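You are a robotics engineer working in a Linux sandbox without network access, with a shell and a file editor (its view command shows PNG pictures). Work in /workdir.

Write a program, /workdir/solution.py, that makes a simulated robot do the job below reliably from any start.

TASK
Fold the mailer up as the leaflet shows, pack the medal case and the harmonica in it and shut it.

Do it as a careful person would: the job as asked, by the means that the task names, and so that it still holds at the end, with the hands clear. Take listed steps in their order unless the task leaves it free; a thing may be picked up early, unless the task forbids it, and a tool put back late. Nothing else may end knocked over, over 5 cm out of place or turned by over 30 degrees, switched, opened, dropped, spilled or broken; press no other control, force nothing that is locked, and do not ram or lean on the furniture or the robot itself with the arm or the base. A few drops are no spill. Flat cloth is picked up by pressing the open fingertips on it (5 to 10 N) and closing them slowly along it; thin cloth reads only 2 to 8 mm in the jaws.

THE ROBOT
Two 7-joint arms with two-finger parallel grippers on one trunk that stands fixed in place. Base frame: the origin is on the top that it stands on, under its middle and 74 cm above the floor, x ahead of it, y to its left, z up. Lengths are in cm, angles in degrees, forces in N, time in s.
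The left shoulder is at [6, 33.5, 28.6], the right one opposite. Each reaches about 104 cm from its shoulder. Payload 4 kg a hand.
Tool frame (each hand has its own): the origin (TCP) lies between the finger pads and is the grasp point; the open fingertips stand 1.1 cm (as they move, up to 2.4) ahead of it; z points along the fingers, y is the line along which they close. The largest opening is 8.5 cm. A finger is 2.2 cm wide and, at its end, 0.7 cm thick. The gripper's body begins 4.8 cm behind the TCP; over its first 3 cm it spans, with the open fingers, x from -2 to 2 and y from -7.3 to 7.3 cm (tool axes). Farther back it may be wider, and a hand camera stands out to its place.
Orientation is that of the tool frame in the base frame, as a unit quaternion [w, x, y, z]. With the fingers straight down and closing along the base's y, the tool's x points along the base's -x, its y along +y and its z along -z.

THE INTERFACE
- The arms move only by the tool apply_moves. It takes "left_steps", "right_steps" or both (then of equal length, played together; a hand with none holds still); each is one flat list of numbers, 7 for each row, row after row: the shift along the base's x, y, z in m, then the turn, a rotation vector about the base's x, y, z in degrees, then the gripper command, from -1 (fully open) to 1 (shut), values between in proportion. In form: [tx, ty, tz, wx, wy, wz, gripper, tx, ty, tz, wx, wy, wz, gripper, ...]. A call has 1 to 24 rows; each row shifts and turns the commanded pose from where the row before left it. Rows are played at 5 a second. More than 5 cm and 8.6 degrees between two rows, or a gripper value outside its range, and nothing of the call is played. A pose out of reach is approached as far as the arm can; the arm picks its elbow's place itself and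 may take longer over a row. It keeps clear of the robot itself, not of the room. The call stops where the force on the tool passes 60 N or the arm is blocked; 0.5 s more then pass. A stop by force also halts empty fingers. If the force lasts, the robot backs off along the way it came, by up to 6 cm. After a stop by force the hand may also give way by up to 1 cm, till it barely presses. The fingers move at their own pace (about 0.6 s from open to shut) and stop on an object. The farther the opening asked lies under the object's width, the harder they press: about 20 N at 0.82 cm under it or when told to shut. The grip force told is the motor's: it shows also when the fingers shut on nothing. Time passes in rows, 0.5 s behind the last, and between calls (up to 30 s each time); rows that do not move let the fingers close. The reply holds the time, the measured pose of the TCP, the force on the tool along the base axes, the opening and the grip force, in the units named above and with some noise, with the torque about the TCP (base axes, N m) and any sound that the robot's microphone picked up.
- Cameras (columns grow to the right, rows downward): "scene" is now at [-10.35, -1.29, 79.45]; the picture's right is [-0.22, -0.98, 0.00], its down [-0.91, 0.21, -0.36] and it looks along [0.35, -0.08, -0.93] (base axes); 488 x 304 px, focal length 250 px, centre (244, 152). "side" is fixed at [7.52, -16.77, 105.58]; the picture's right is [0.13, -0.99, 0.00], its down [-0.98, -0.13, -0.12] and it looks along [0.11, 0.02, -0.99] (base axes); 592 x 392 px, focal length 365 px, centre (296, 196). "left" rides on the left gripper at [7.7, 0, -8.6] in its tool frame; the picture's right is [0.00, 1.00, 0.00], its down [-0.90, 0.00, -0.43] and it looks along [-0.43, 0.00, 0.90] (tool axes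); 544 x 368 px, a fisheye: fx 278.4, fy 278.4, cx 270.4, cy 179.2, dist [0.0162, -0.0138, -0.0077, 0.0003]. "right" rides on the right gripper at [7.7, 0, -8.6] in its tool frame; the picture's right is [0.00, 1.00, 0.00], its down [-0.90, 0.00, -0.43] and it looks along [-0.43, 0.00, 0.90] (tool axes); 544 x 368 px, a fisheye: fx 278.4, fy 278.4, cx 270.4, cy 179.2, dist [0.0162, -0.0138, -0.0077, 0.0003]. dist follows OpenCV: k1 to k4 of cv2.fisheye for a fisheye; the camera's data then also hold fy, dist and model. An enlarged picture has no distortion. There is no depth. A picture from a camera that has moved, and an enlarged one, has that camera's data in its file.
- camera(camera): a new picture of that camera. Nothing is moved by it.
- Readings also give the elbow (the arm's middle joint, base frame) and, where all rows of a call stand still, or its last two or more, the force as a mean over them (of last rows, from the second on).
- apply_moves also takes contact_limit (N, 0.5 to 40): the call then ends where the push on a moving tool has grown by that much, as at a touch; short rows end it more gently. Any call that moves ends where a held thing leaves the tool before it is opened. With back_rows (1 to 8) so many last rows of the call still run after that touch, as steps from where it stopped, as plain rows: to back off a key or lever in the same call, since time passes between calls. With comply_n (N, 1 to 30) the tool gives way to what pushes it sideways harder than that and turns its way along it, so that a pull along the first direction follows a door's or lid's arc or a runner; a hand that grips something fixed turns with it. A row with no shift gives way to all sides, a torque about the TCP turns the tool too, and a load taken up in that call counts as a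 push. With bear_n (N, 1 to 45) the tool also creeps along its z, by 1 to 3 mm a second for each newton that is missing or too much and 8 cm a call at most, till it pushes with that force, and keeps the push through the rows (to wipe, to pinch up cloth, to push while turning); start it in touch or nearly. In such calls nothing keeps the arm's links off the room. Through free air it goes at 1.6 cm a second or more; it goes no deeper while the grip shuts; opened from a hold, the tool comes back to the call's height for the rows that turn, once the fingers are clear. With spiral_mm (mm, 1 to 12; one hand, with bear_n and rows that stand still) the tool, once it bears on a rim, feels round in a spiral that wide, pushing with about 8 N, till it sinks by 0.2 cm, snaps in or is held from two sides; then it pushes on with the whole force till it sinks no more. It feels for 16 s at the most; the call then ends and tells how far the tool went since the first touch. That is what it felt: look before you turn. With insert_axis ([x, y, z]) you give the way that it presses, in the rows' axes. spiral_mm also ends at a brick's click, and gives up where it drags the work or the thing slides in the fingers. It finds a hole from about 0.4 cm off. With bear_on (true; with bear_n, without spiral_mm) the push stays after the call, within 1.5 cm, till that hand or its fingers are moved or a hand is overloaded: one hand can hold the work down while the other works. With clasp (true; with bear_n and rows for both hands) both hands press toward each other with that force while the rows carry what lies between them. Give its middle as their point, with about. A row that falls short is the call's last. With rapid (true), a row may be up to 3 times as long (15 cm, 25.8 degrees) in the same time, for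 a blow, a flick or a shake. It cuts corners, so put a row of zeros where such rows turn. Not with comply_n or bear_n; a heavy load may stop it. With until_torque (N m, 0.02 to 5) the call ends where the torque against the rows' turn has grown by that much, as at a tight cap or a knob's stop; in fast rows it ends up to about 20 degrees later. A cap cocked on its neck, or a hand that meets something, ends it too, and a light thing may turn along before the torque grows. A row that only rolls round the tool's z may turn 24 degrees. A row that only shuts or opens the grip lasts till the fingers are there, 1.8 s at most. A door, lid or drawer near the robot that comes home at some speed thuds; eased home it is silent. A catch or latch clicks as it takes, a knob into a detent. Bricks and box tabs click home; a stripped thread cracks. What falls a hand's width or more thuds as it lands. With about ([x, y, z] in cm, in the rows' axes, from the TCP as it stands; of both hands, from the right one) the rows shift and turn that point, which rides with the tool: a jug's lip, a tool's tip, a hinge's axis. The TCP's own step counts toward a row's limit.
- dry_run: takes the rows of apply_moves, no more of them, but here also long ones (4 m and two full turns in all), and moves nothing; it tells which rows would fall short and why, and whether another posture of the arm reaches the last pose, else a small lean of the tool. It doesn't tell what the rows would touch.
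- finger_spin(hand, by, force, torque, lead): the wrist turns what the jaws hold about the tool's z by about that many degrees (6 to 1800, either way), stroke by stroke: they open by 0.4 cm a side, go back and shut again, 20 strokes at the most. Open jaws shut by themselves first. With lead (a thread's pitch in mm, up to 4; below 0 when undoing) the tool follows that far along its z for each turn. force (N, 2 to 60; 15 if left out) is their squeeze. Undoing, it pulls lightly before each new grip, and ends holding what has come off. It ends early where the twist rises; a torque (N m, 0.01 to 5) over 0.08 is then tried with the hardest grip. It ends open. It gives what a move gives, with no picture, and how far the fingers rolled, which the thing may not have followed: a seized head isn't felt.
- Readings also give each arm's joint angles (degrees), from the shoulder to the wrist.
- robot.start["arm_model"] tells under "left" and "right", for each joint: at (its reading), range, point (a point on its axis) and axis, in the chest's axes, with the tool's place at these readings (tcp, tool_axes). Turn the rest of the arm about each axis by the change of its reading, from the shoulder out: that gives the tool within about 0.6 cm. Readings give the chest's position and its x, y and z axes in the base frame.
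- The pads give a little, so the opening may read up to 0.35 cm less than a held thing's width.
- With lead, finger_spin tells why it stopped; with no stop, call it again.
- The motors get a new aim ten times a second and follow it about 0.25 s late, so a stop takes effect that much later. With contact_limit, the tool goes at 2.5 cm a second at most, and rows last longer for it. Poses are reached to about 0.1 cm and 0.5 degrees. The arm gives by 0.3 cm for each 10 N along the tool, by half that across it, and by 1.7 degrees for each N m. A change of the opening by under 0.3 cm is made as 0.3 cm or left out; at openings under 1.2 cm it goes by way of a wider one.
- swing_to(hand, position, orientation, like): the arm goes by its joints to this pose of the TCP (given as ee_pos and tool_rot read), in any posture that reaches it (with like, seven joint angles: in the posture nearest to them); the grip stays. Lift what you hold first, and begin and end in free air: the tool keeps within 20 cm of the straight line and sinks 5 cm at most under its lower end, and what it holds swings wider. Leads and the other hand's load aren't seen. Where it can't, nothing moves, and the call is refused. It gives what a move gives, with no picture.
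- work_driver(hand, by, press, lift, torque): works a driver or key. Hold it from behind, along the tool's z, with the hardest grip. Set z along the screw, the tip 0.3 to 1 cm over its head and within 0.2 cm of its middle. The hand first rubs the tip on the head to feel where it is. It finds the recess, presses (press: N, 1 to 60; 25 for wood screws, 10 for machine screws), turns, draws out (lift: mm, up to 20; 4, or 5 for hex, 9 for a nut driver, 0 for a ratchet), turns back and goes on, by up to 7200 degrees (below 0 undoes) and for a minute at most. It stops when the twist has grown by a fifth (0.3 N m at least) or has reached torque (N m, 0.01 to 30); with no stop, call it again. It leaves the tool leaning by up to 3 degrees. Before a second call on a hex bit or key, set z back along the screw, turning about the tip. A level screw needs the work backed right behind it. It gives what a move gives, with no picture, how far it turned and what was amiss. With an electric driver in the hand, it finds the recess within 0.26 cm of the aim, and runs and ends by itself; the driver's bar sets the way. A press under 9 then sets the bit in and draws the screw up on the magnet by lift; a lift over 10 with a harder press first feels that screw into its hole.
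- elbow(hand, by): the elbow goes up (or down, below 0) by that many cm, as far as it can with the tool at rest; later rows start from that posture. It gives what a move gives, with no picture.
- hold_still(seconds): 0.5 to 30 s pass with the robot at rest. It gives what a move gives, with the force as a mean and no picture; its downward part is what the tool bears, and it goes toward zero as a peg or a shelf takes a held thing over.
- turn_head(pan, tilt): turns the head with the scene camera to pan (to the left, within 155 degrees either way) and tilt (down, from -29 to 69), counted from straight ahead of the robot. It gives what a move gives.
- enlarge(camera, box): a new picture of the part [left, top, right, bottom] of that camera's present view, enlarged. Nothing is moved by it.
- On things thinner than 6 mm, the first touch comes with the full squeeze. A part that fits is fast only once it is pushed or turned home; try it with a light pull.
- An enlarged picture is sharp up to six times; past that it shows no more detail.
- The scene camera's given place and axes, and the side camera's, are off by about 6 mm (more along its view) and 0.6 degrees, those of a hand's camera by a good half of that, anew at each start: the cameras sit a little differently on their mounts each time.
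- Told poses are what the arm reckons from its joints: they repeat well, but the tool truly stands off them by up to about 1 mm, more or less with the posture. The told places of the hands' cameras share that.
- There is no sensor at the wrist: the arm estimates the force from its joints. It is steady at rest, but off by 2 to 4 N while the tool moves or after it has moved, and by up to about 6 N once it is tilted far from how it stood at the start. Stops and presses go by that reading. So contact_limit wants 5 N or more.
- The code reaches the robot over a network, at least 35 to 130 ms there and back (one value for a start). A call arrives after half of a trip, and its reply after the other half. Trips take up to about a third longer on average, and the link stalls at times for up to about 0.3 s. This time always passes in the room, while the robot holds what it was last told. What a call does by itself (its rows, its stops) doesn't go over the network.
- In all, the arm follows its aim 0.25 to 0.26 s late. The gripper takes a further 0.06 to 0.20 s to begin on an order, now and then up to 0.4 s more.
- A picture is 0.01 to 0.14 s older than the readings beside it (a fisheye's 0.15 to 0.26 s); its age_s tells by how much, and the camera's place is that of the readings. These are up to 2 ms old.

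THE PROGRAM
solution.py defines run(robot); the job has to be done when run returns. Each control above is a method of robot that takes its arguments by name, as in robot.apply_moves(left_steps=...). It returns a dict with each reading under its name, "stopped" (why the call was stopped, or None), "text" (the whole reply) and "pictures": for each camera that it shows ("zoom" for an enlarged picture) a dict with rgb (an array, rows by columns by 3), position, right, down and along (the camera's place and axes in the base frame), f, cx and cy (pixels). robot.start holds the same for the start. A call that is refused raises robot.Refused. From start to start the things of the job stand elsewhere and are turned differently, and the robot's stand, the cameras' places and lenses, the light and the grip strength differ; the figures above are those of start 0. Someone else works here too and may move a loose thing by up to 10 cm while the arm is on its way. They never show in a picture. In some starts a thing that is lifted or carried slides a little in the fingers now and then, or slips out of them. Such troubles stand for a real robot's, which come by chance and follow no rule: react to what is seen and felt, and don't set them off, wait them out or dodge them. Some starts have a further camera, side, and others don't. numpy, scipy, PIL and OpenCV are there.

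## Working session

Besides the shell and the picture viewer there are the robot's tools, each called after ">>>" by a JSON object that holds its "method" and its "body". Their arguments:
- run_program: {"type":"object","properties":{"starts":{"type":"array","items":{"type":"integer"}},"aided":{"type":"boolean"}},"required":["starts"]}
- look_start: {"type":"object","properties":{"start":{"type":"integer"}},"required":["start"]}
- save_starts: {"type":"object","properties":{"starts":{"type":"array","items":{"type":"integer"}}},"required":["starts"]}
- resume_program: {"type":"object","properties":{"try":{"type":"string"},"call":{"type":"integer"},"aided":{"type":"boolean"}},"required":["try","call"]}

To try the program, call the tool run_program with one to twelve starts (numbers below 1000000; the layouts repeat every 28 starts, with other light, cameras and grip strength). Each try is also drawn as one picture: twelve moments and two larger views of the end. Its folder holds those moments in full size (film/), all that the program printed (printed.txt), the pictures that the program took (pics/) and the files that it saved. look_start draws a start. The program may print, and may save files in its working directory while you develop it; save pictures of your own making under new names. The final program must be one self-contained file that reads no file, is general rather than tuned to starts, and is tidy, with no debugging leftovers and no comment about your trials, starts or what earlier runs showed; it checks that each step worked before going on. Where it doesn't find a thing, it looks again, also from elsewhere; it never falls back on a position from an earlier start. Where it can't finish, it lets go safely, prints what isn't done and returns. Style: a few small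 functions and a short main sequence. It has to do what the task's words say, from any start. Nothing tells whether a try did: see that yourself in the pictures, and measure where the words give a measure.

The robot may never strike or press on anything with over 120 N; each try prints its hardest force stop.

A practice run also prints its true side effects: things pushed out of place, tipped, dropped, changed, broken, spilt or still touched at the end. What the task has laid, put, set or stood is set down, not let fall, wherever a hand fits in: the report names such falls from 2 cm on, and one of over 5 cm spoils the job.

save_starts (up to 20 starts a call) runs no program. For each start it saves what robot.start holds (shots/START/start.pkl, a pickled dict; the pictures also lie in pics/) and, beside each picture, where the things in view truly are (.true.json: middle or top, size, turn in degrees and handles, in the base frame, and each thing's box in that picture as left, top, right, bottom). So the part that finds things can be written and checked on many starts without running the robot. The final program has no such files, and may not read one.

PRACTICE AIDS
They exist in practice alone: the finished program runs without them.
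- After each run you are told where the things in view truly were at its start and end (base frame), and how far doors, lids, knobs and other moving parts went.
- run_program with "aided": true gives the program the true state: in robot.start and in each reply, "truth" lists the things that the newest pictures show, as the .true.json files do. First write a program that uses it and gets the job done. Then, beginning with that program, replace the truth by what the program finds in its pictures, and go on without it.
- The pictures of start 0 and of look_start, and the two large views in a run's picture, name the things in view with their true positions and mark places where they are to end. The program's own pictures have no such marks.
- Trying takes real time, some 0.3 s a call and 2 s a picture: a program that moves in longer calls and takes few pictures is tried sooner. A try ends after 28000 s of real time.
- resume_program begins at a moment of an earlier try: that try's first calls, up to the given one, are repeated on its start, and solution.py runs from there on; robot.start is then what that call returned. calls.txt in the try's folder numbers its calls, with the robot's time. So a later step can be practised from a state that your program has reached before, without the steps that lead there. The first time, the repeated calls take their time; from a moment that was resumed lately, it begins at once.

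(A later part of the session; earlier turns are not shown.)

```bash
cd /workdir && cat dev/items.py dev/steps.py
```

```text
SIZE = {"medal case": (8.8, 5.2, 1.9), "harmonica": (10.2, 2.7, 1.9)}
GRIP_HEIGHT = {"medal case": 0.3, "harmonica": 0.6}
PACKING_GRIPS = {"medal case": [(0, lean) for lean in (12, 16, 8, 20)], "harmonica": [(0, lean) for lean in range(-12, 29, 4)]}
ANY_GRIP = [(skew, lean) for skew in (0, -12, 12, -24, 24) for lean in range(-48, 37, 4)]


def grip_pose(item, place, lean, spare=3.0, lift=0.0):
    """Across the item, with the camera toward the place's u and the hand leaning that way."""
    return place.pose(0, 0, GRIP_HEIGHT[item] + abs(polar(1.1, lean)[1]) + lift, 0, lean, gap=SIZE[item][1] + spare)


def hand_balls(pose):
    """Balls that cover the hand: their middles and radii."""
    tip, rot, gap = pose
    pairs = [(0, gap / 2 + 0.3, 2.2, 1.2), (0, gap / 2 + 1.5, 5, 1.8), (0, 5.2, 8.7, 2.1), (5, 2.5, 19, 2.4)]
    singles = [(7.5, 0, 12.4, 2.6), (-3.2, 0, 12.4, 2.6), (0, 0, 10, 3.8), (0, 0, 17, 4.3), (0, 0, 25, 4.6), (0, 0, 33, 4.6)]
    balls = np.array(singles + pairs + [(x, -y, back, r) for x, y, back, r in pairs])
    return tip + balls[:, :3] * (1, 1, -1) @ rot.T, balls[:, 3]


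def clearance(hand, pose):
    """How far the arm stays from the table, the post and the arms' bases; below 0 if it cannot take the pose."""
    if not easy(hand, *pose[:2]) or stretch(hand, *raised(pose, OVER_LID)[:2]) > 69 or abs(roll(hand, pose)) > 150:
        return -1
    middles, radii = hand_balls(pose)
    wrist = middles[5]
    forearm = [wrist + share * (shoulder(hand) - wrist) + 15 * UP for share in (0.15, 0.3, 0.45, 0.6)]
    middles, radii = np.vstack([middles, forearm]), np.append(radii, [5] * 4)
    gaps = [(middles[:, 2] - radii)[radii > 2].min()]
    for x, y, radius, top in ((0, 0, 5, 14), (-4, 0, 3.5, 80), (*shoulder(hand)[:2], 4.7, 22), (*shoulder(OTHER[hand])[:2], 5.5, 80)):
        beside = np.hypot(middles[:, 0] - x, middles[:, 1] - y) - radius
        gaps.append((np.maximum(beside, middles[:, 2] - top) - radii).min())
    return min(gaps)


def best_grip(item, place, ways):
    """The hand, the place turned the way that its camera is to look, and the lean; None if no hand fits."""
    best, grip = -99, None
    for hand, turn, (skew, lean) in itertools.product(SIDE, (0, 180), ways):
        turned = place.beyond(0, 0, turn + skew)
        room = clearance(hand, grip_pose(item, turned, lean))
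        merit = min(room, 3) - abs(lean) / 40 - abs(skew) / 12 - abs(place.y - 33 * SIDE[hand]) / 200
        if room > 0.7 and merit > best:
            best, grip = merit, (hand, turned, lean)
    return grip


def holds(arms, hand, item):
    return abs(arms.now[hand + "_finger_gap"] - SIZE[item][1]) < 0.7


def pick_up(arms, eye, item, ways):
    """The hand and its lean with the item lifted a little, or None if it was missed or had been moved."""
    grip = best_grip(item, eye.item(item), ways)
    if not grip:
        raise Trouble(f"no hand can get at the {item}")
    hand, place, lean = grip
    arms.reach(hand, grip_pose(item, place, lean, lift=4), 26)
    found = eye.item(item, hand)
    place = Frame(found.x, found.y, place.yaw + wrap(2 * (found.yaw - eye.turn_before)) / 2)
    if clearance(hand, grip_pose(item, place, lean)) > 0:
        arms.go(hand, *[grip_pose(item, place, lean, lift=z) for z in (4, 2.5)], step=2)
        if arms.go(hand, grip_pose(item, place, lean), step=0.5, contact_limit=12):
            arms.go(hand, *[grip_pose(item, place, lean, -1.3)] * 4, step=0.3, go_on=True)
        arms.go(hand, arms.pose(hand, 3.5 * UP), step=1)
    if holds(arms, hand, item) and arms.gap[hand] < SIZE[item][1]:
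        return hand, lean
    arms.rest(hand, 26)
    return None


def set_down(arms, hand, item, place, lean, height=0.0, spare=1.6):
    arms.go(hand, grip_pose(item, place, lean, -1.3, height + 1.2), step=1)
    arms.go(hand, grip_pose(item, place, lean, -1.3, height - 0.1), step=0.3, contact_limit=7)
    arms.go(hand, *[arms.pose(hand, gap=SIZE[item][1] + spare)] * 4)


def in_the_way(place, turned, margin=0):
    """Whether the blank will sweep over the place; it needs more room where it has to be turned round."""
    return -35 - margin < place.y < 33 + margin or turned and place.y > 0 and np.hypot(place.x - 22, place.y) < 42 + margin


def parking_place(eye, item, hand, lean, turned):
    other = next(eye.places[name] for name in SIZE if name != item)
    spots = [Frame(x, y, yaw) for x in range(12, 29, 2) for y in range(-60, 61, 2) for yaw in range(0, 360, 30)]
    for spot in sorted(spots, key=lambda p: np.hypot(p.x - 24, p.y)):
        if in_the_way(spot, turned, 2) or np.hypot(spot.x - other.x, spot.y - other.y) < 13 or not eye.bare(spot):
            continue
        if clearance(hand, grip_pose(item, spot, lean)) > 1.5 and best_grip(item, spot, PACKING_GRIPS[item][:3]):
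            return spot
    raise Trouble(f"no free place for the {item}")


def park(arms, eye, item, turned):
    held = pick_up(arms, eye, item, ANY_GRIP)
    if held:
        hand, lean = held
        spot = parking_place(eye, item, hand, lean, turned)
        if arms.reach(hand, grip_pose(item, spot, lean, -1.3, 3), 6):
            set_down(arms, hand, item, spot, lean)
        arms.rest(hand, 14)


def put_in(arms, eye, item, box):
    """The case lies on the floor and the harmonica across it, since the hand does not fit beside the case."""
    held = pick_up(arms, eye, item, PACKING_GRIPS[item])
    if not held:
        return
    hand, lean = held
    if item == "medal case":
        lean, turn, u, height, spare = 12, 180, 0.3, CARD, 1.6
    else:
        turn, u, height, spare = -90 * SIDE[hand], -1.9, CARD + SIZE["medal case"][2], 0.9
    if enter(arms, hand, box, grip_pose(item, box.beyond(u, 0, turn), lean, -1.3, 7), 0):
        set_down(arms, hand, item, box.beyond(u, 0, turn), lean, height, spare)
        arms.snap('set down')
    leave(arms, hand, box, 0)


def blend(a, b, count=12):
    return [Frame(a.x + k * (b.x - a.x), a.y + k * (b.y - a.y), a.yaw + k * wrap(b.yaw - a.yaw), a.side) for k in np.linspace(0, 1, count)]


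def by_finger(pose, other_toward):
    """The pose that puts one finger's tip, not the middle, at the place; the other finger lies toward that point."""
    tip, rot, gap = pose
    return tip + np.sign(rot[:, 1] @ (other_toward - tip)) * gap / 2 * rot[:, 1], rot, gap


def drag(arms, hand, spot, shift):
    """Press the open fingertips on the card and slide it over the table; it follows only in part."""
    pose = Frame(*spot[:2], 0).of(hand).pose(0, 0, CARD, -90, gap=OPEN)
    arms.hold(hand, pose, 12, 22)
    tip, rot, gap = arms.pose(hand)
    arms.go(hand, (tip + np.append(shift, 0), rot, gap), step=1.2, bear_n=22)
    arms.lift(hand)
    arms.rest(hand)


def hold_flap(arms, hand, box, v=19, force=38):
    pose = box.of(hand).pose(0, v, CARD, 90, gap=OPEN)
    if not easy(hand, *pose[:2]):
        pose = unfolded(hand, pose, box.yaw - 90 * SIDE[hand])
    arms.hold(hand, pose, 9, force)


def behind_lid(box, deg, r, lag=0.0, v=0.0):
    out, up = polar(r, deg)
    return box.pose(HALF_U + out + 1.1, v, up - lag, 0)


def prise_lid(arms, box):
    """Stand the flat lid and back wall half up, so that the blank can go forward."""
    hold_flap(arms, "left", box, 21)
    arms.reach("right", behind_lid(box, 0, LONG + 1, v=4), 12)
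    way = [behind_lid(box, a, LONG - np.interp(a, (20, 45), (1.3, 0.4)), np.interp(a, (20, 45), (0, 1.8)), 4) for a in (0, 0, 0, 0, 0.3, 0.6, 1, 1.5, *range(2, 105, 2))]
    arms.go("right", *way[:14], step=0.6, go_on=True)
    arms.snap('lid10')
    arms.go("right", *way[14:28], step=0.6, go_on=True)
    arms.snap('lid40')
    arms.go("right", *way[28:], step=1.6, go_on=True)
    arms.snap('lid104')
    arms.wait(8)
    arms.go("right", *way[:34:-2], raised(way[34], 8), step=3.5, go_on=True)
    arms.rest("right", 24)
    arms.lift("left")
    arms.rest("left", 16)


def own_side(box):
    """The box's frame with v toward the right of the table."""
    return Frame(box.x, box.y, box.yaw, -1 if abs(box.yaw) < 90 else 1)


def handle_pose(f, gap=0.0):
    return f.pose(-HALF_U, 5.5, 2.9, -90, gap=gap)


def at_front_wall(f, deg, r, lag=0.0, lean=-6.0, gap=4.0):
    """The outer pad's tip on the front wall, which stands at deg, so far from its crease."""
    out, up = polar(r, deg)
    return by_finger(f.pose(-HALF_U - out, 5.5, up - lag, -90, lean, gap=gap), f.at(20, 0))


def lift_front_wall(arms, f):
    """Drag the flat front wall's edge up with one pad, catch it with the pad's face, and end pinching it upright."""
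    arms.reach("right", at_front_wall(f, 0, WALL + 0.8), 10)
    arms.go("right", *[at_front_wall(f, a, WALL - 1.1) for a in (0, 0, 0, 0, 1, 2, 4, 6, *range(9, 40, 3))], step=0.6, go_on=True)
    arms.snap('fw39')
    arms.go("right", *[at_front_wall(f, a, WALL + 0.8, lag) for a, lag in ((39, 0), (28, 0), (17, 1.4))], step=1, go_on=True)
    arms.snap('fw17')
    push = [at_front_wall(f, a, WALL - np.interp(a, (20, 60), (0.4, 0)), np.interp(a, (50, 88), (1.3, 3.37)), np.interp(a, (30, 70), (-6, 0)),
                          np.interp(a, (50, 88), (4, 2))) for a in (17, 20, *range(23, 89, 5))]
    arms.go("right", *push, handle_pose(f, 0.3), *[handle_pose(f)] * 3, step=0.6, go_on=True)
    arms.snap('pinched')


def carry(arms, hand, grip, *stations):
    frames = [f for a, b in zip(stations, stations[1:]) for f in blend(a, b)]
    return arms.insist(hand, *map(grip, frames), step=1.5, turn=5, go_on=False)


def let_go_of_front_wall(arms, f):
    way = [at_front_wall(f, a, r, lean=0, gap=gap) for a, r, gap in ((86, 2.9, 1.5), (60, 3.3, 5), (24, 7, 5))]
    arms.insist("right", *way, step=1.5, go_on=False)
    arms.rest("right")


def crease_front_wall(arms, box):
    """Fold the front wall far past upright, so that it stays up when it springs back."""
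    f = box.beyond(0, -4)
    way = [at_front_wall(f, a, r, lean=0) for a, r in ((18, 7.2), (28, 4.6), (60, 4.2), (86, 5.1), (105, 5.2), (125, 5.2), (141, 5), (150, 5))]
    arms.reach("left", way[0], 10)
    arms.go("left", *way[1:], step=0.7, go_on=True)
    arms.wait(11)
    arms.snap('fw over')
    arms.go("left", *way[:2:-1], *[at_front_wall(f, 55, 5, lag, 0) for lag in (0, -6)], step=1.2, go_on=True)
    arms.snap('fw')


def crease_back_wall(arms, box, start):
    """Take the lid over by its edge, and press the back wall far past upright from behind."""
    up = [behind_lid(box, a, LONG - 0.4, 1.8) for a in np.arange(start, 121, 4)]
    over = [behind_lid(box, *p) for p in ((122, 16), (122, 7.5), (135, 6.6), (146.5, 6))]
    arms.reach("left", behind_lid(box, start, LONG + 1.3, 1.8), 12 if start == 0 else 26)
    arms.go("left", *up, *over, step=1.6, go_on=True)
    arms.wait(11)
    arms.snap('bw over')
    arms.go("left", *over[::-1], *[behind_lid(box, a, LONG - 0.4, 1.8) for a in range(120, 69, -10)], behind_lid(box, 70, 29), step=2, go_on=True)
    arms.snap('bw')


def by_the_front(box, pose, slant):
    """Two poses on the way down to this one that keep the hand off the upright lid."""
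    return [(np.append(pose[0][:2], z) + box.at(-by, 0) - box.at(0, 0), *pose[1:]) for by, z in ((4.5, 9), (slant, 7.8))]


def enter(arms, hand, box, pose, slant=1.3):
    front, above = by_the_front(box, pose, slant)
    return arms.reach(hand, front, OVER_LID) and arms.go(hand, above, pose, step=2.5, go_on=True)


def leave(arms, hand, box, slant=1.3):
    arms.insist(hand, *by_the_front(box, arms.pose(hand), slant)[::-1], step=2.5, go_on=False)
    arms.rest(hand, OVER_LID)


def hold_floor(arms, box):
    enter(arms, "left", box, box.pose(-2.3, 9.3, CARD + 0.5, 180, 5, gap=OPEN))
    arms.press("left", 38)


EAR_WAY = [(-3.3, 16), (-3.3, 13.1), (-1.25, 13.1), (1, 12.9), (2.5, 11.5), (3.4, 9.6), (4, 7.7), (3.3, 6.0), (2.3, 5.4)]


def ear_pose(hand, box, end, inward, v, z=2.9):
    """A shut finger by the front (end -1) or back (end 1) ear; at the back the hand leans out, under the lid's wing."""
    f = box.of(hand)
    if end > 0:
        return unfolded(hand, f.pose(5.8 - inward, v, z, 180, 0, 58), box.yaw, int(np.interp(inward, (-2, 2), (-16, 0))))
    return unfolded(hand, f.pose(inward - 5.8, v + 0.6, z, 180), box.yaw, -3)


def fold_ear(arms, hand, box, end):
    """Fold the ear far in; then stroke its top edge inward, which sets its wall upright again."""
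    way = [ear_pose(hand, box, end, *p) for p in EAR_WAY]
    arms.reach(hand, way[0], 13)
    arms.go(hand, *way[1:], step=1, go_on=True)
    arms.snap('ear155')
    arms.wait(8)
    arms.go(hand, *way[:4:-1], *[ear_pose(hand, box, end, *p) for p in ((3.4, 12), (3.4, 12, 8.5), (2.1, 8, 8.5))], step=1.5, go_on=True)
    low = 5.85 + 0.1 * end
    arms.go(hand, *[ear_pose(hand, box, end, d, 8, z) for d, z in [(2.1, low + 0.55)] * 2 + [(3.9, low)] * 2], step=0.5, go_on=True)
    arms.go(hand, ear_pose(hand, box, end, 3.9, 8, 8.5), ear_pose(hand, box, end, 2.2, 16, 8.5), go_on=True)
    arms.snap('ear')


def edge_pose(crease, length, deg, lag=0.0):
    """The outer pad at the edge of a flap that stands at deg; the crease's frame points out along the flat flap."""
    out, up = polar(length, deg)
    return by_finger(crease.pose(out, 0, up - lag, 90, 6, gap=4), crease.at(-20, 0))


def prise_inner_wall(arms, hand, box):
    """Drag the flat flap's edge up with the pad, let it spring back, and bend it farther with the pad's face."""
    crease = box.of(hand).beyond(0.6, 16.03, 90)
    arms.reach(hand, edge_pose(crease, WALL + 0.8, 0), 10)
    arms.go(hand, *[edge_pose(crease, WALL - 1.1, a) for a in (0, 0, 0, 0, 1, 2, 4, 6, *range(9, 52, 3))], step=0.6, go_on=True)
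    arms.snap('p1')
    arms.go(hand, *[edge_pose(crease, WALL + 0.8, *p) for p in ((51, 0), (28, 0), (8, 0.8))], step=1, go_on=True)
    arms.go(hand, *[edge_pose(crease, WALL - 0.5, a, np.interp(a, (40, 65), (0.65, 1.6))) for a in (8, 8, 10, *range(15, 71, 5))], step=0.6, go_on=True)
    arms.snap('p3')
    arms.go(hand, *[edge_pose(crease, WALL + 0.8, a, 1.6) for a in (70, 50, 25)], step=1.5, go_on=True)
    arms.snap('p4')


def straddle(hand, box, inner, inner_z, outer, outer_z):
    """The two pads' tips at these distances from the box's middle and these heights."""
    lean, gap = azimuth((outer - inner, inner_z - outer_z)), np.hypot(outer - inner, inner_z - outer_z)
    return unfolded(hand, box.of(hand).pose(-0.3, (inner + outer) / 2, (inner_z + outer_z) / 2, 180, 0, lean, gap), box.yaw, -9)


SCOOP_WAY = [(23.5, 0.7, 10), (22.4, 0.7, 10), (21.4, 1.6, 14), (20.3, 3.1, 18), (17.6, 5.7, 12)]
RAISE_WAY = [(13.9, 7.9, 14.5, 7.9), (10.3, 8.7, 13, 8.7), (7.3, 8.3, 11.5, 8.3), (5.8, 8.2, 8.45, 7.6)]
CRUSH_WAY = [(5.7, 7.8, 8.45, 7.1), (5.6, 7.2, 8.2, 6.6), (5.4, 6.7, 7.9, 6.25), *[(5.2, 6.7, 7.7, 6.25)] * 3]
STRADDLE_WAY = [(5.8, 6.75, 8.35, 7.15), (5.8, 6.7, 13, 7.3), (5.8, 6.7, 13, 5.4), (5.6, 6.6, 9.6, 5.9), (7.9, 6.7, 9.6, 6.3), (7.9, 5.1, 9.6, 5.1)]
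WIPE_WAY = [(7.4, 3.5, 9.6, 3.5), (6.9, 0.9, 9.7, 0.9), (8.1, 0.9, 9.6, 0.9)]
PINCH_WAY = [(8.62, 0.9, 9.38, 0.9), *[(9, 0.9, 9, 0.9)] * 4, (9, 0.5, 9, 0.5), *[(7.3, 0.8, 10.7, 0.8)] * 3, (7.3, 8, 10.7, 8)]


def roll_side(arms, hand, box):
    """Scoop the side up, crush its top creases, and wipe the inner wall down inside."""
    scoop = [unfolded(hand, box.of(hand).pose(-0.3, v, z, 180, 0, lean), box.yaw, -9) for v, z, lean in SCOOP_WAY]
    arms.reach(hand, scoop[0], 5)
    arms.go(hand, *scoop[1:], *[straddle(hand, box, *p) for p in RAISE_WAY], step=1, go_on=True)
    arms.snap('up')
    for part in CRUSH_WAY, STRADDLE_WAY, WIPE_WAY:
        for p in part:
            arms.insist(hand, straddle(hand, box, *p), step=0.5)
        arms.snap('part')


def seat_tabs(arms, hand, box):
    """Pinch the double wall, which brings its tabs over their slots, and press on its top."""
    for p in PINCH_WAY:
        arms.insist(hand, straddle(hand, box, *p), step=0.5 if p[1] < 8 else 1.5)
    arms.snap('pinched')
    arms.go(hand, *[straddle(hand, box, 8.9, z, 8.9, z) for z in (8, 8, 8, 8, 6.9, 6.1, 6.1, 6.1, 8.5)], step=0.4, go_on=True)
    arms.snap('seated')


def side_grip(box, gap=0.0, z=0.9):
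    return box.of("right").pose(-2.5, 9.0, z, 180, 4, gap=gap)


def hold_wall(arms, box, target):
    """The right hand takes the box by its finished wall, slides it to the target and holds it down there."""
    enter(arms, "right", box, side_grip(box, 3.4))
    arms.go("right", *[side_grip(box)] * 4, go_on=True)
    carry(arms, "right", side_grip, box, target)
    arms.press("right", 30)


def let_go_of_wall(arms, box):
    arms.lift("right", 0.6)
    arms.insist("right", *[side_grip(box, 3, 1.2)] * 3, go_on=False)
    leave(arms, "right", box)
```

```bash
cd /workdir && cat dev/lid.py dev/eye0.py dev/main.py dev/model.py dev/h.py dev/cam.py dev/data.py dev/mk dev/sv.py
```

```text
def on_lid(deg, along, ahead=0.0):
    """u and z of a point so far up the lid, which stands at deg, and so far in front of it."""
    cos, sin = polar(1, deg)
    return HALF_U + along * cos - ahead * sin, WALL + 0.15 + along * sin + ahead * cos


def wing_pose(f, lid, v, front, rear=-2.0):
    """The hand level from the side, its camera below and its pads so far in front of the lid."""
    u, z = on_lid(lid, 7.6, (front + rear) / 2)
    (du, dz), (cos, sin) = polar(1, lid), polar(1, 6)
    inward, along = f.at(0, -1) - f.at(0, 0), f.at(du, 0, dz) - f.at(0, 0)
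    camera, fingers = sin * inward - cos * along, cos * inward + sin * along
    return f.at(u, v, z), np.column_stack([camera, np.cross(fingers, camera), fingers]), front - rear


WING_WAY = [(17, -2), (12, -2), (11.8, 0.8), (10.7, 2.9), (8.9, 3.7), (7, 3.6), (6.1, 2.8), (6.3, 1.2, -1.2)]


def half_level(f):
    return f.pose(3, 30, 20, 90, 0, 45)


def hem_pose(f, lid):
    return wing_pose(f, lid, 6.3, 0.15, 0.15)


def hem_wing(arms, hand, box, lid):
    """Fold the wing right over and pinch it flat to the lid, so that it springs back only to a little past square."""
    f = box.of(hand)
    arms.swing_aside(hand)
    arms.glide(hand, half_level(f))
    arms.call("elbow", hand=hand, by=40)
    arms.glide(hand, raised(wing_pose(f, lid, 24, -2), 4))
    arms.go(hand, *[wing_pose(f, lid, *p) for p in WING_WAY], step=1)
    arms.insist(hand, *[hem_pose(f, lid)] * 4)
    arms.snap('hem')
    arms.wait(8)


def let_go_of_wing(arms, hand, box, lid):
    f = box.of(hand)
    arms.insist(hand, *[wing_pose(f, lid, 6.3, 1.1, -2.2)] * 3)
    arms.snap('opened')
    arms.insist(hand, wing_pose(f, lid, 14, 1.1, -2.2), step=1)
    arms.glide(hand, raised(wing_pose(f, lid, 24, 1.1, -2.2), 5), half_level(f), aside(hand))
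    arms.snap('wing done')


def tuck_pose(box, lid, deg, r=3.6):
    """An upright finger's edge on the tuck, which is folded by deg."""
    u, z = on_lid(lid, LID + polar(r, deg)[0], polar(r, deg)[1])
    return box.pose(u - 1.25, 3, z, 0)


def shut_lid(arms, box, lid):
    """The left hand steers the lid by its hem, while the right one folds the tuck, guides it in and presses the lid home."""
    f = box.of("left")
    arms.insist("left", *[hem_pose(f, a) for a in np.linspace(lid, 145, 12)], step=1)
    arms.snap('145')
    arms.reach("right", raised(tuck_pose(box, 145, 0, 3), 3), 22)
    arms.go("right", *[tuck_pose(box, 145, a) for a in (0, 20, 40, 55, 70, 85, 95, 105, 115)], step=1, go_on=True)
    arms.snap('tuck')
    way = [(149, 116), (153, 114), (157, 107)]
    arms.move({"left": [hem_pose(f, a) for a, _ in way], "right": [tuck_pose(box, *p, 3) for p in way]}, step=0.5, go_on=True)
    arms.snap('in')
    u, z = on_lid(157, 9, -0.15)
    arms.go("right", *[box.pose(*p, 0) for p in ((-8, 3, 9), (-8, 1, 13), (u - 1.1, 0, 13), (u - 1.1, 0, z + 0.9))], step=2, go_on=True)
    arms.snap('on top')
    let_go_of_wing(arms, "left", box, 157)
    arms.go("right", box.pose(-3.8, 0, 6.2, 0), step=0.4)
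    arms.wait(6)
    arms.go("right", box.pose(-3.8, 0, 12, 0), step=1)
    arms.rest("right")


class Eye:
    """aided stand-in"""
    def __init__(s,arms):
        s.a=arms; s.places={}; s.room=None
    def survey(s):
        a=s.a; a.call('turn_head',pan=0,tilt=69)
        for c in ('scene','left','right'): a.keep('survey',camera=c)
        for n in SIZE: s.places[n]=s.frame(n)
        b=a.box(); s.forward=abs(b.yaw)>90
        s.room=(21 if b.x<10 else 31) if s.forward else (37 if b.x<5 else 42)
        return s.box(b)
    def frame(s,n):
        t=s.a.T[n]; return Frame(*t['centre'][:2],t['yaw'])
    def bare(s,p):
        return p.x<s.room-6 and (p.y<0)==s.forward and abs(p.y)<56
    def box(s,guess,tag='box'):
        s.a.keep(tag,camera='scene',box=[124,50,364,230]); s.a.snap(tag); return s.a.box()
    def item(s,n,hand=None):
        s.turn_before=s.places[n].yaw
        for c in ([hand] if hand else ('scene','left','right')): s.a.keep('item '+n,camera=c)
        s.places[n]=s.frame(n); return s.places[n]
    def angle(s,n):
        return s.a.st[n]


def clear_arms(arms):
    for hand in SIDE:
        arms.swing_aside(hand)
        arms.go(hand, aside(hand))


def clear_table(arms, eye, turned):
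    for item in SIZE:
        for _ in range(4):
            place = eye.item(item)
            if not in_the_way(place, turned) and best_grip(item, place, PACKING_GRIPS[item]):
                break
            park(arms, eye, item, turned)
            arms.snap('parked')


def drag_to(arms, eye, box, x, y, lid_up=False):
    for _ in range(6):
        shift = vec(x - box.x, y - box.y)
        if abs(shift[0]) < 1.5 and abs(shift[1]) < 2.5:
            break
        spot = box.at(0.3, -3) if lid_up else vec(max(box.x, 13), box.y)
        drag(arms, "right" if box.y > 0 else "left", spot, shift * min(1 if lid_up else 1.25, 18 / np.linalg.norm(shift)))
        box = eye.box(box, 'dragged')
    return box


def raise_walls(arms, eye, box, work):
    turned = abs(box.yaw) > 90
    if turned:
        box = drag_to(arms, eye, box, min(20, eye.room - 4), 0)
    else:
        box = drag_to(arms, eye, box, eye.room - 34, -10)
        prise_lid(arms, box)
        box = drag_to(arms, eye, eye.box(box, 'lid up'), 25, 0, True)
    f = own_side(box)
    arms.hold("left", f.pose(2.5 if turned else 1, -6.5, CARD, 30, gap=OPEN), 12, 38)
    f = own_side(eye.box(box, 'held'))
    lift_front_wall(arms, f)
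    arms.lift("left")
    arms.rest("left")
    work = Frame(work.x, work.y, work.yaw, f.side)
    carry(arms, "right", handle_pose, f, *[Frame(max(work.x + 0.5, 20), 5.65, 90, f.side)][:turned], work)
    let_go_of_front_wall(arms, work)
    box = eye.box(work, 'carried')
    hold_flap(arms, "right", box)
    crease_front_wall(arms, eye.box(box, 'held'))
    arms.rest("left")
    box = eye.box(box, 'front')
    crease_back_wall(arms, box, 0 if turned else eye.angle('BW') + 0.7 * eye.angle('D') - 7)
    arms.rest("left", 27)
    arms.lift("right")
    arms.rest("right")
    return eye.box(box, 'walls')


def build_side(arms, eye, hand, box):
    for end in (1, -1):
        box = eye.box(box, 'before ear')
        fold_ear(arms, hand, box, end)
        arms.rest(hand)
    box = eye.box(box, 'ears')
    prise_inner_wall(arms, hand, box)
    arms.rest(hand)
    box = eye.box(box, 'prised')
    arms.heard = ""
    roll_side(arms, hand, box)
    seat_tabs(arms, hand, box)
    log('CLICK' if 'click' in arms.heard else 'NO CLICK')
    if 'click' not in arms.heard: return 1/0
    arms.rest(hand)
    return eye.box(box, 'side')


def close_box(arms, eye, box, middle):
    hold_wall(arms, box, middle)
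    box = eye.box(box, 'held')
    lid = eye.angle('BW') + eye.angle('D')
    hem_wing(arms, "left", box, lid)
    let_go_of_wall(arms, box)
    hem_wing(arms, "right", box, lid)
    let_go_of_wing(arms, "right", box, lid)
    shut_lid(arms, box, lid)
    eye.box(box, 'shut')


def run(robot):
    arms = Dev(robot); arms.quiet=True
    eye = Eye(arms)
    clear_arms(arms)
    box = eye.survey()
    x = min(21.5, eye.room - 3)
    clear_table(arms, eye, abs(box.yaw) > 90)
    box = raise_walls(arms, eye, eye.box(box), Frame(x, 3, 15))
    hold_floor(arms, box)
    box = build_side(arms, eye, "right", box)
    leave(arms, "left", box)
    hold_wall(arms, eye.box(box), Frame(x, -3, -15))
    box = build_side(arms, eye, "left", Frame(x, -3, -15))
    arms.lift("right", 0.6)
    carry(arms, "right", side_grip, box, Frame(x, 0, 0))
    let_go_of_wall(arms, Frame(x, 0, 0))
    for item in SIZE:
        box = eye.box(box)
        put_in(arms, eye, item, box)
    close_box(arms, eye, eye.box(box, 'packed'), Frame(x, 0, 0))


def mirrored(half):
    return [*half, *[(u, -v) for u, v in half[::-1]]]


def blank():
    """Each panel's parent, crease (a point on it and the way that the panel lies from it) and outline, all laid flat."""
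    panels = {
        "floor": (None, (0, 0), (1, 0), mirrored([(-5.65, 9.33), (5.65, 9.33)])),
        "front": ("floor", (-5.65, 0), (-1, 0), mirrored([(-11.92, 9), (-5.65, 9)])),
        "back": ("floor", (5.65, 0), (1, 0), mirrored([(5.65, 9), (11.93, 9)])),
        "lid": ("back", (11.93, 0), (1, 0), mirrored([(11.93, 8.3), (22.89, 8.3)])),
        "tuck": ("lid", (22.89, 0), (1, 0), mirrored([(22.89, 7.7), (26.8, 7.5), (27.95, 6.95), (28.5, 5.7)])),
    }
    ear = [(6, 9), (6, 14.1), (10.2, 14.1), (11.6, 11.7), (11.6, 9)]
    sides = {
        "front ear": ("front", 9, [(-u, v) for u, v in ear]),
        "back ear": ("back", 9, ear),
        "outer": ("floor", 9.33, [(-5.65, 9.33), (-5.65, 15.63), (5.65, 15.63), (5.65, 9.33)]),
        "top": ("outer", 15.63, [(-5.5, 15.63), (-5.5, 16.31), (5.5, 16.31), (5.5, 15.63)]),
        "inner": ("top", 16.31, [(-5.35, 16.31), (-4.95, 22.3), (4.95, 22.3), (5.35, 16.31)]),
        "wing": ("lid", 8.2, [(12, 8.2), (12.7, 10.1), (14.2, 11.8), (16.8, 13.45), (20.2, 13.45), (22.1, 8.2)]),
    }
    for side, sign in SIDE.items():
        for name, (parent, crease, outline) in sides.items():
            parent = parent if parent in panels else f"{side} {parent}"
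            panels[f"{side} {name}"] = parent, (0, sign * crease), (0, sign), [(u, sign * v) for u, v in outline]
    return panels


PANELS = blank()


def folded(box, angles):
    """The corners of every panel in the base frame, with the creases at these angles."""
    placed, corners = {None: (spin(box.yaw), box.at(0, 0, 0.15))}, {}
    for name, (parent, point, way, outline) in PANELS.items():
        turn = Rotation.from_rotvec(angles.get(name, 0) * vec(way[1], -way[0], 0), degrees=True).as_matrix()
        rot, place = placed[parent]
        placed[name] = rot @ turn, place + rot @ (vec(*point, 0) - turn @ vec(*point, 0))
        corners[name] = np.array(outline) @ placed[name][0][:, :2].T + placed[name][1]
    return corners

import pickle,sys,traceback
PATHS=open('paths.pkl','wb')
def short(n): return ''.join(w[0] if w not in ('lid','left') else {'lid':'D','left':'L'}[w] for w in n.split()[1:]).upper()
LOG=open('log.txt','w'); REC=open('rec.pkl','wb')
def log(*a):
    print(*[np.round(x,1) if isinstance(x,(np.ndarray,float)) else x for x in a],file=LOG); LOG.flush()
class Dev(Arms):
    quiet=False; strict=True; last=[]
    def __init__(s,robot):
        super().__init__(robot); s.T={}; s.n=0; s.rec=[]; s.take(robot.start)
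    def take(s,r):
        s.seen={t['name']:t for t in r.get('truth') or []} or getattr(s,'seen',{})
        s.T.update(s.seen)
    def call(s,name,**k):
        s.n+=1; r=super().call(name,**k); s.take(r)
        if name in('apply_moves','swing_to','hold_still'):
            extra=[l for l in r['text'].split('\n') if l.strip() and not l.startswith(('t:','left_','right_','chest','head pan','stops so far')) and 'joints allow' not in l]
            hs=[h for h in SIDE if h+'_steps' in k or k.get('hand')==h]
            s.last=hs or s.last
            if (extra or not s.quiet or any(abs(s.swivel(h))>85 for h in hs)) and not(len(extra)==1 and 'held thing' in extra[0]): log(f"#{s.n} t={r['t']:.0f}",*[f"{h[0]}{np.round(s.pose(h,gap=r[h+'_finger_gap'])[0],1).tolist()} F{[round(x) for x in r[h+'_wrist_force']]} g{r[h+'_finger_gap']:.1f} j{','.join(str(round(x)) for x in r[h+'_joint angles'])} sw{s.swivel(h):.0f} e{','.join(str(round(x)) for x in r[h+'_elbow'])}" for h in hs],*[e.replace('out of reach, approached as far as the arm can','OOR').replace('the force on the tool changed by as much as was asked; the commanded pose now lies on the row','touch')[:120] for e in extra])
        return r
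    def move(s,paths,**k):
        for h,ps in paths.items():
            m=min(stretch(h,p[0],p[1]) for p in ps)
            if m<25: log('  ! stretch',h,m)
        pickle.dump((s.n,paths,{h:s.pose(h) for h in SIDE},getattr(s,'st',{}),k,[f.name for f in traceback.extract_stack()[-7:-1]]),PATHS); PATHS.flush()
        ok=super().move(paths,**k)
        if not ok and s.strict and 'held thing' not in str(s.now['stopped']) and 'contact_limit' not in k: s.snap('ABORT'); raise SystemExit
        return ok
    def keep(s,tag,**k):
        r=s.call('enlarge' if 'box' in k else 'camera',**k)
        s.rec.append(dict(n=s.n,tag=tag,T=dict(s.T),seen=list(s.seen),pics=r.get('pictures'),now={k:v for k,v in s.now.items() if k not in('pictures','truth')}))
        pickle.dump(s.rec[-1],REC); REC.flush(); return r
    def snap(s,tag='',cam='scene'):
        if not(s.rec and s.rec[-1]['n']==s.n): s.keep('snap '+tag,camera=cam)
        m=s.T.get('mailer'); st={short(n):round(t['now']) for n,t in sorted(s.T.items()) if 'now' in t and n.startswith('mailer')}
        st['box']=m and (*m['centre'][:2],wrap(m['yaw']+90),m['tilt'])
        for n in('medal case','harmonica'):
            if n in s.T: st[n[:4]]=(*s.T[n]['centre'],s.T[n]['yaw'],s.T[n]['tilt'])
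        old=getattr(s,'st',{}); s.st=st
        log(f"#{s.n} t{s.now['t']:.0f}",tag,' '.join(f'{k}={v}'.replace(' ','') for k,v in st.items() if old.get(k,0)!=v),*[f"{h[0]}F{[round(x) for x in s.now[h+'_wrist_force']]}g{s.now[h+'_finger_gap']:.1f}".replace(' ','') for h in s.last if max(map(abs,s.now[h+'_wrist_force']))>3 or s.now[h+'_gripper_force']>5 and s.now[h+'_finger_gap']>.1])
    def swivel(s,h):
        p,R=s.tcp(h); e=p-30.95*R[:,2]-shoulder(h); e/=np.linalg.norm(e); up=UP-e*e[2]; up/=np.linalg.norm(up); d=vec(*s.now[h+'_elbow'])-shoulder(h)
        return SIDE[h]*np.degrees(np.arctan2(d@np.cross(up,e),d@up))
    def box(s):
        m=s.T['mailer']; return Frame(*m['centre'][:2],wrap(m['yaw']+90))
import numpy as np,cv2
def project(p,X):
    d=np.asarray(X,float)-p['position']; x,y,z=d@np.array(p['right']),d@np.array(p['down']),d@np.array(p['along'])
    if p.get('model')=='fisheye' or p.get('dist') is not None and len(p['dist'])==4:
        r=np.hypot(x,y)+1e-9; t=np.arctan2(r,z); k=p['dist']; td=t*(1+k[0]*t**2+k[1]*t**4+k[2]*t**6+k[3]*t**8)
        return np.stack([p['cx']+p['f']*td*x/r,p['cy']+p.get('fy',p['f'])*td*y/r],-1)
    return np.stack([p['cx']+p['f']*x/z,p['cy']+p['f']*y/z],-1)
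def rect(p,x,y,yaw,S=14,u=(-15,31),v=(-25,25),z=.3):
    V,U=np.meshgrid(np.arange(v[1],v[0],-1/S),np.arange(u[1],u[0],-1/S)); c,s=np.cos(np.radians(yaw)),np.sin(np.radians(yaw))
    q=project(p,np.dstack([x+c*U-s*V,y+s*U+c*V,0*U+z])).astype('f')
    return cv2.remap(np.ascontiguousarray(p['rgb'][:,:,::-1]),q[...,0],q[...,1],cv2.INTER_CUBIC)
import pickle,glob
def stream(p):
    f=open(p,'rb')
    while 1:
        try: yield pickle.load(f)
        except EOFError: return
def recs(pat): 
    for d in sorted(glob.glob('/workdir/runs/'+pat)): yield d.split('/')[-1],list(stream(d+'/rec.pkl'))
def pic(r): return list(r['pics'].values())[0]
#!/bin/sh
cd /workdir/dev; f=""; for a in "$@"; do f="$f $a.py"; done; cat core.py h.py $f > /workdir/solution.py

def run(robot):
    arms=Dev(robot); arms.quiet=True; arms.strict=False
    try:
        for h in SIDE: arms.swing_aside(h)
        arms.call('turn_head',pan=0,tilt=69)
        for c in ('scene','left','right'): arms.keep('survey',camera=c)
        arms.keep('zoom',camera='scene',box=[124,50,364,230])
        box=arms.box(); tip=vec(max(box.x,20),box.y,22); h='right' if box.y>-5 else 'left'
        for r in (-90,90):
            arms.reach(h,(tip,aim(bearing(h,tip)+r),0),22); arms.keep('calib',camera=h)
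        arms.rest(h,22)
        for n in SIZE:
            t=arms.T.get(n)
            if not t: log('unseen',n); continue
            g=best_grip(n,Frame(*t['centre'][:2],t['yaw']),ANY_GRIP)
            if not g: log('no grip',n); continue
            arms.reach(g[0],grip_pose(n,g[1],g[2],lift=4),14); arms.keep('hover '+n,camera=g[0]); arms.rest(g[0],14)
    except Exception as e: log('!',repr(e))
```

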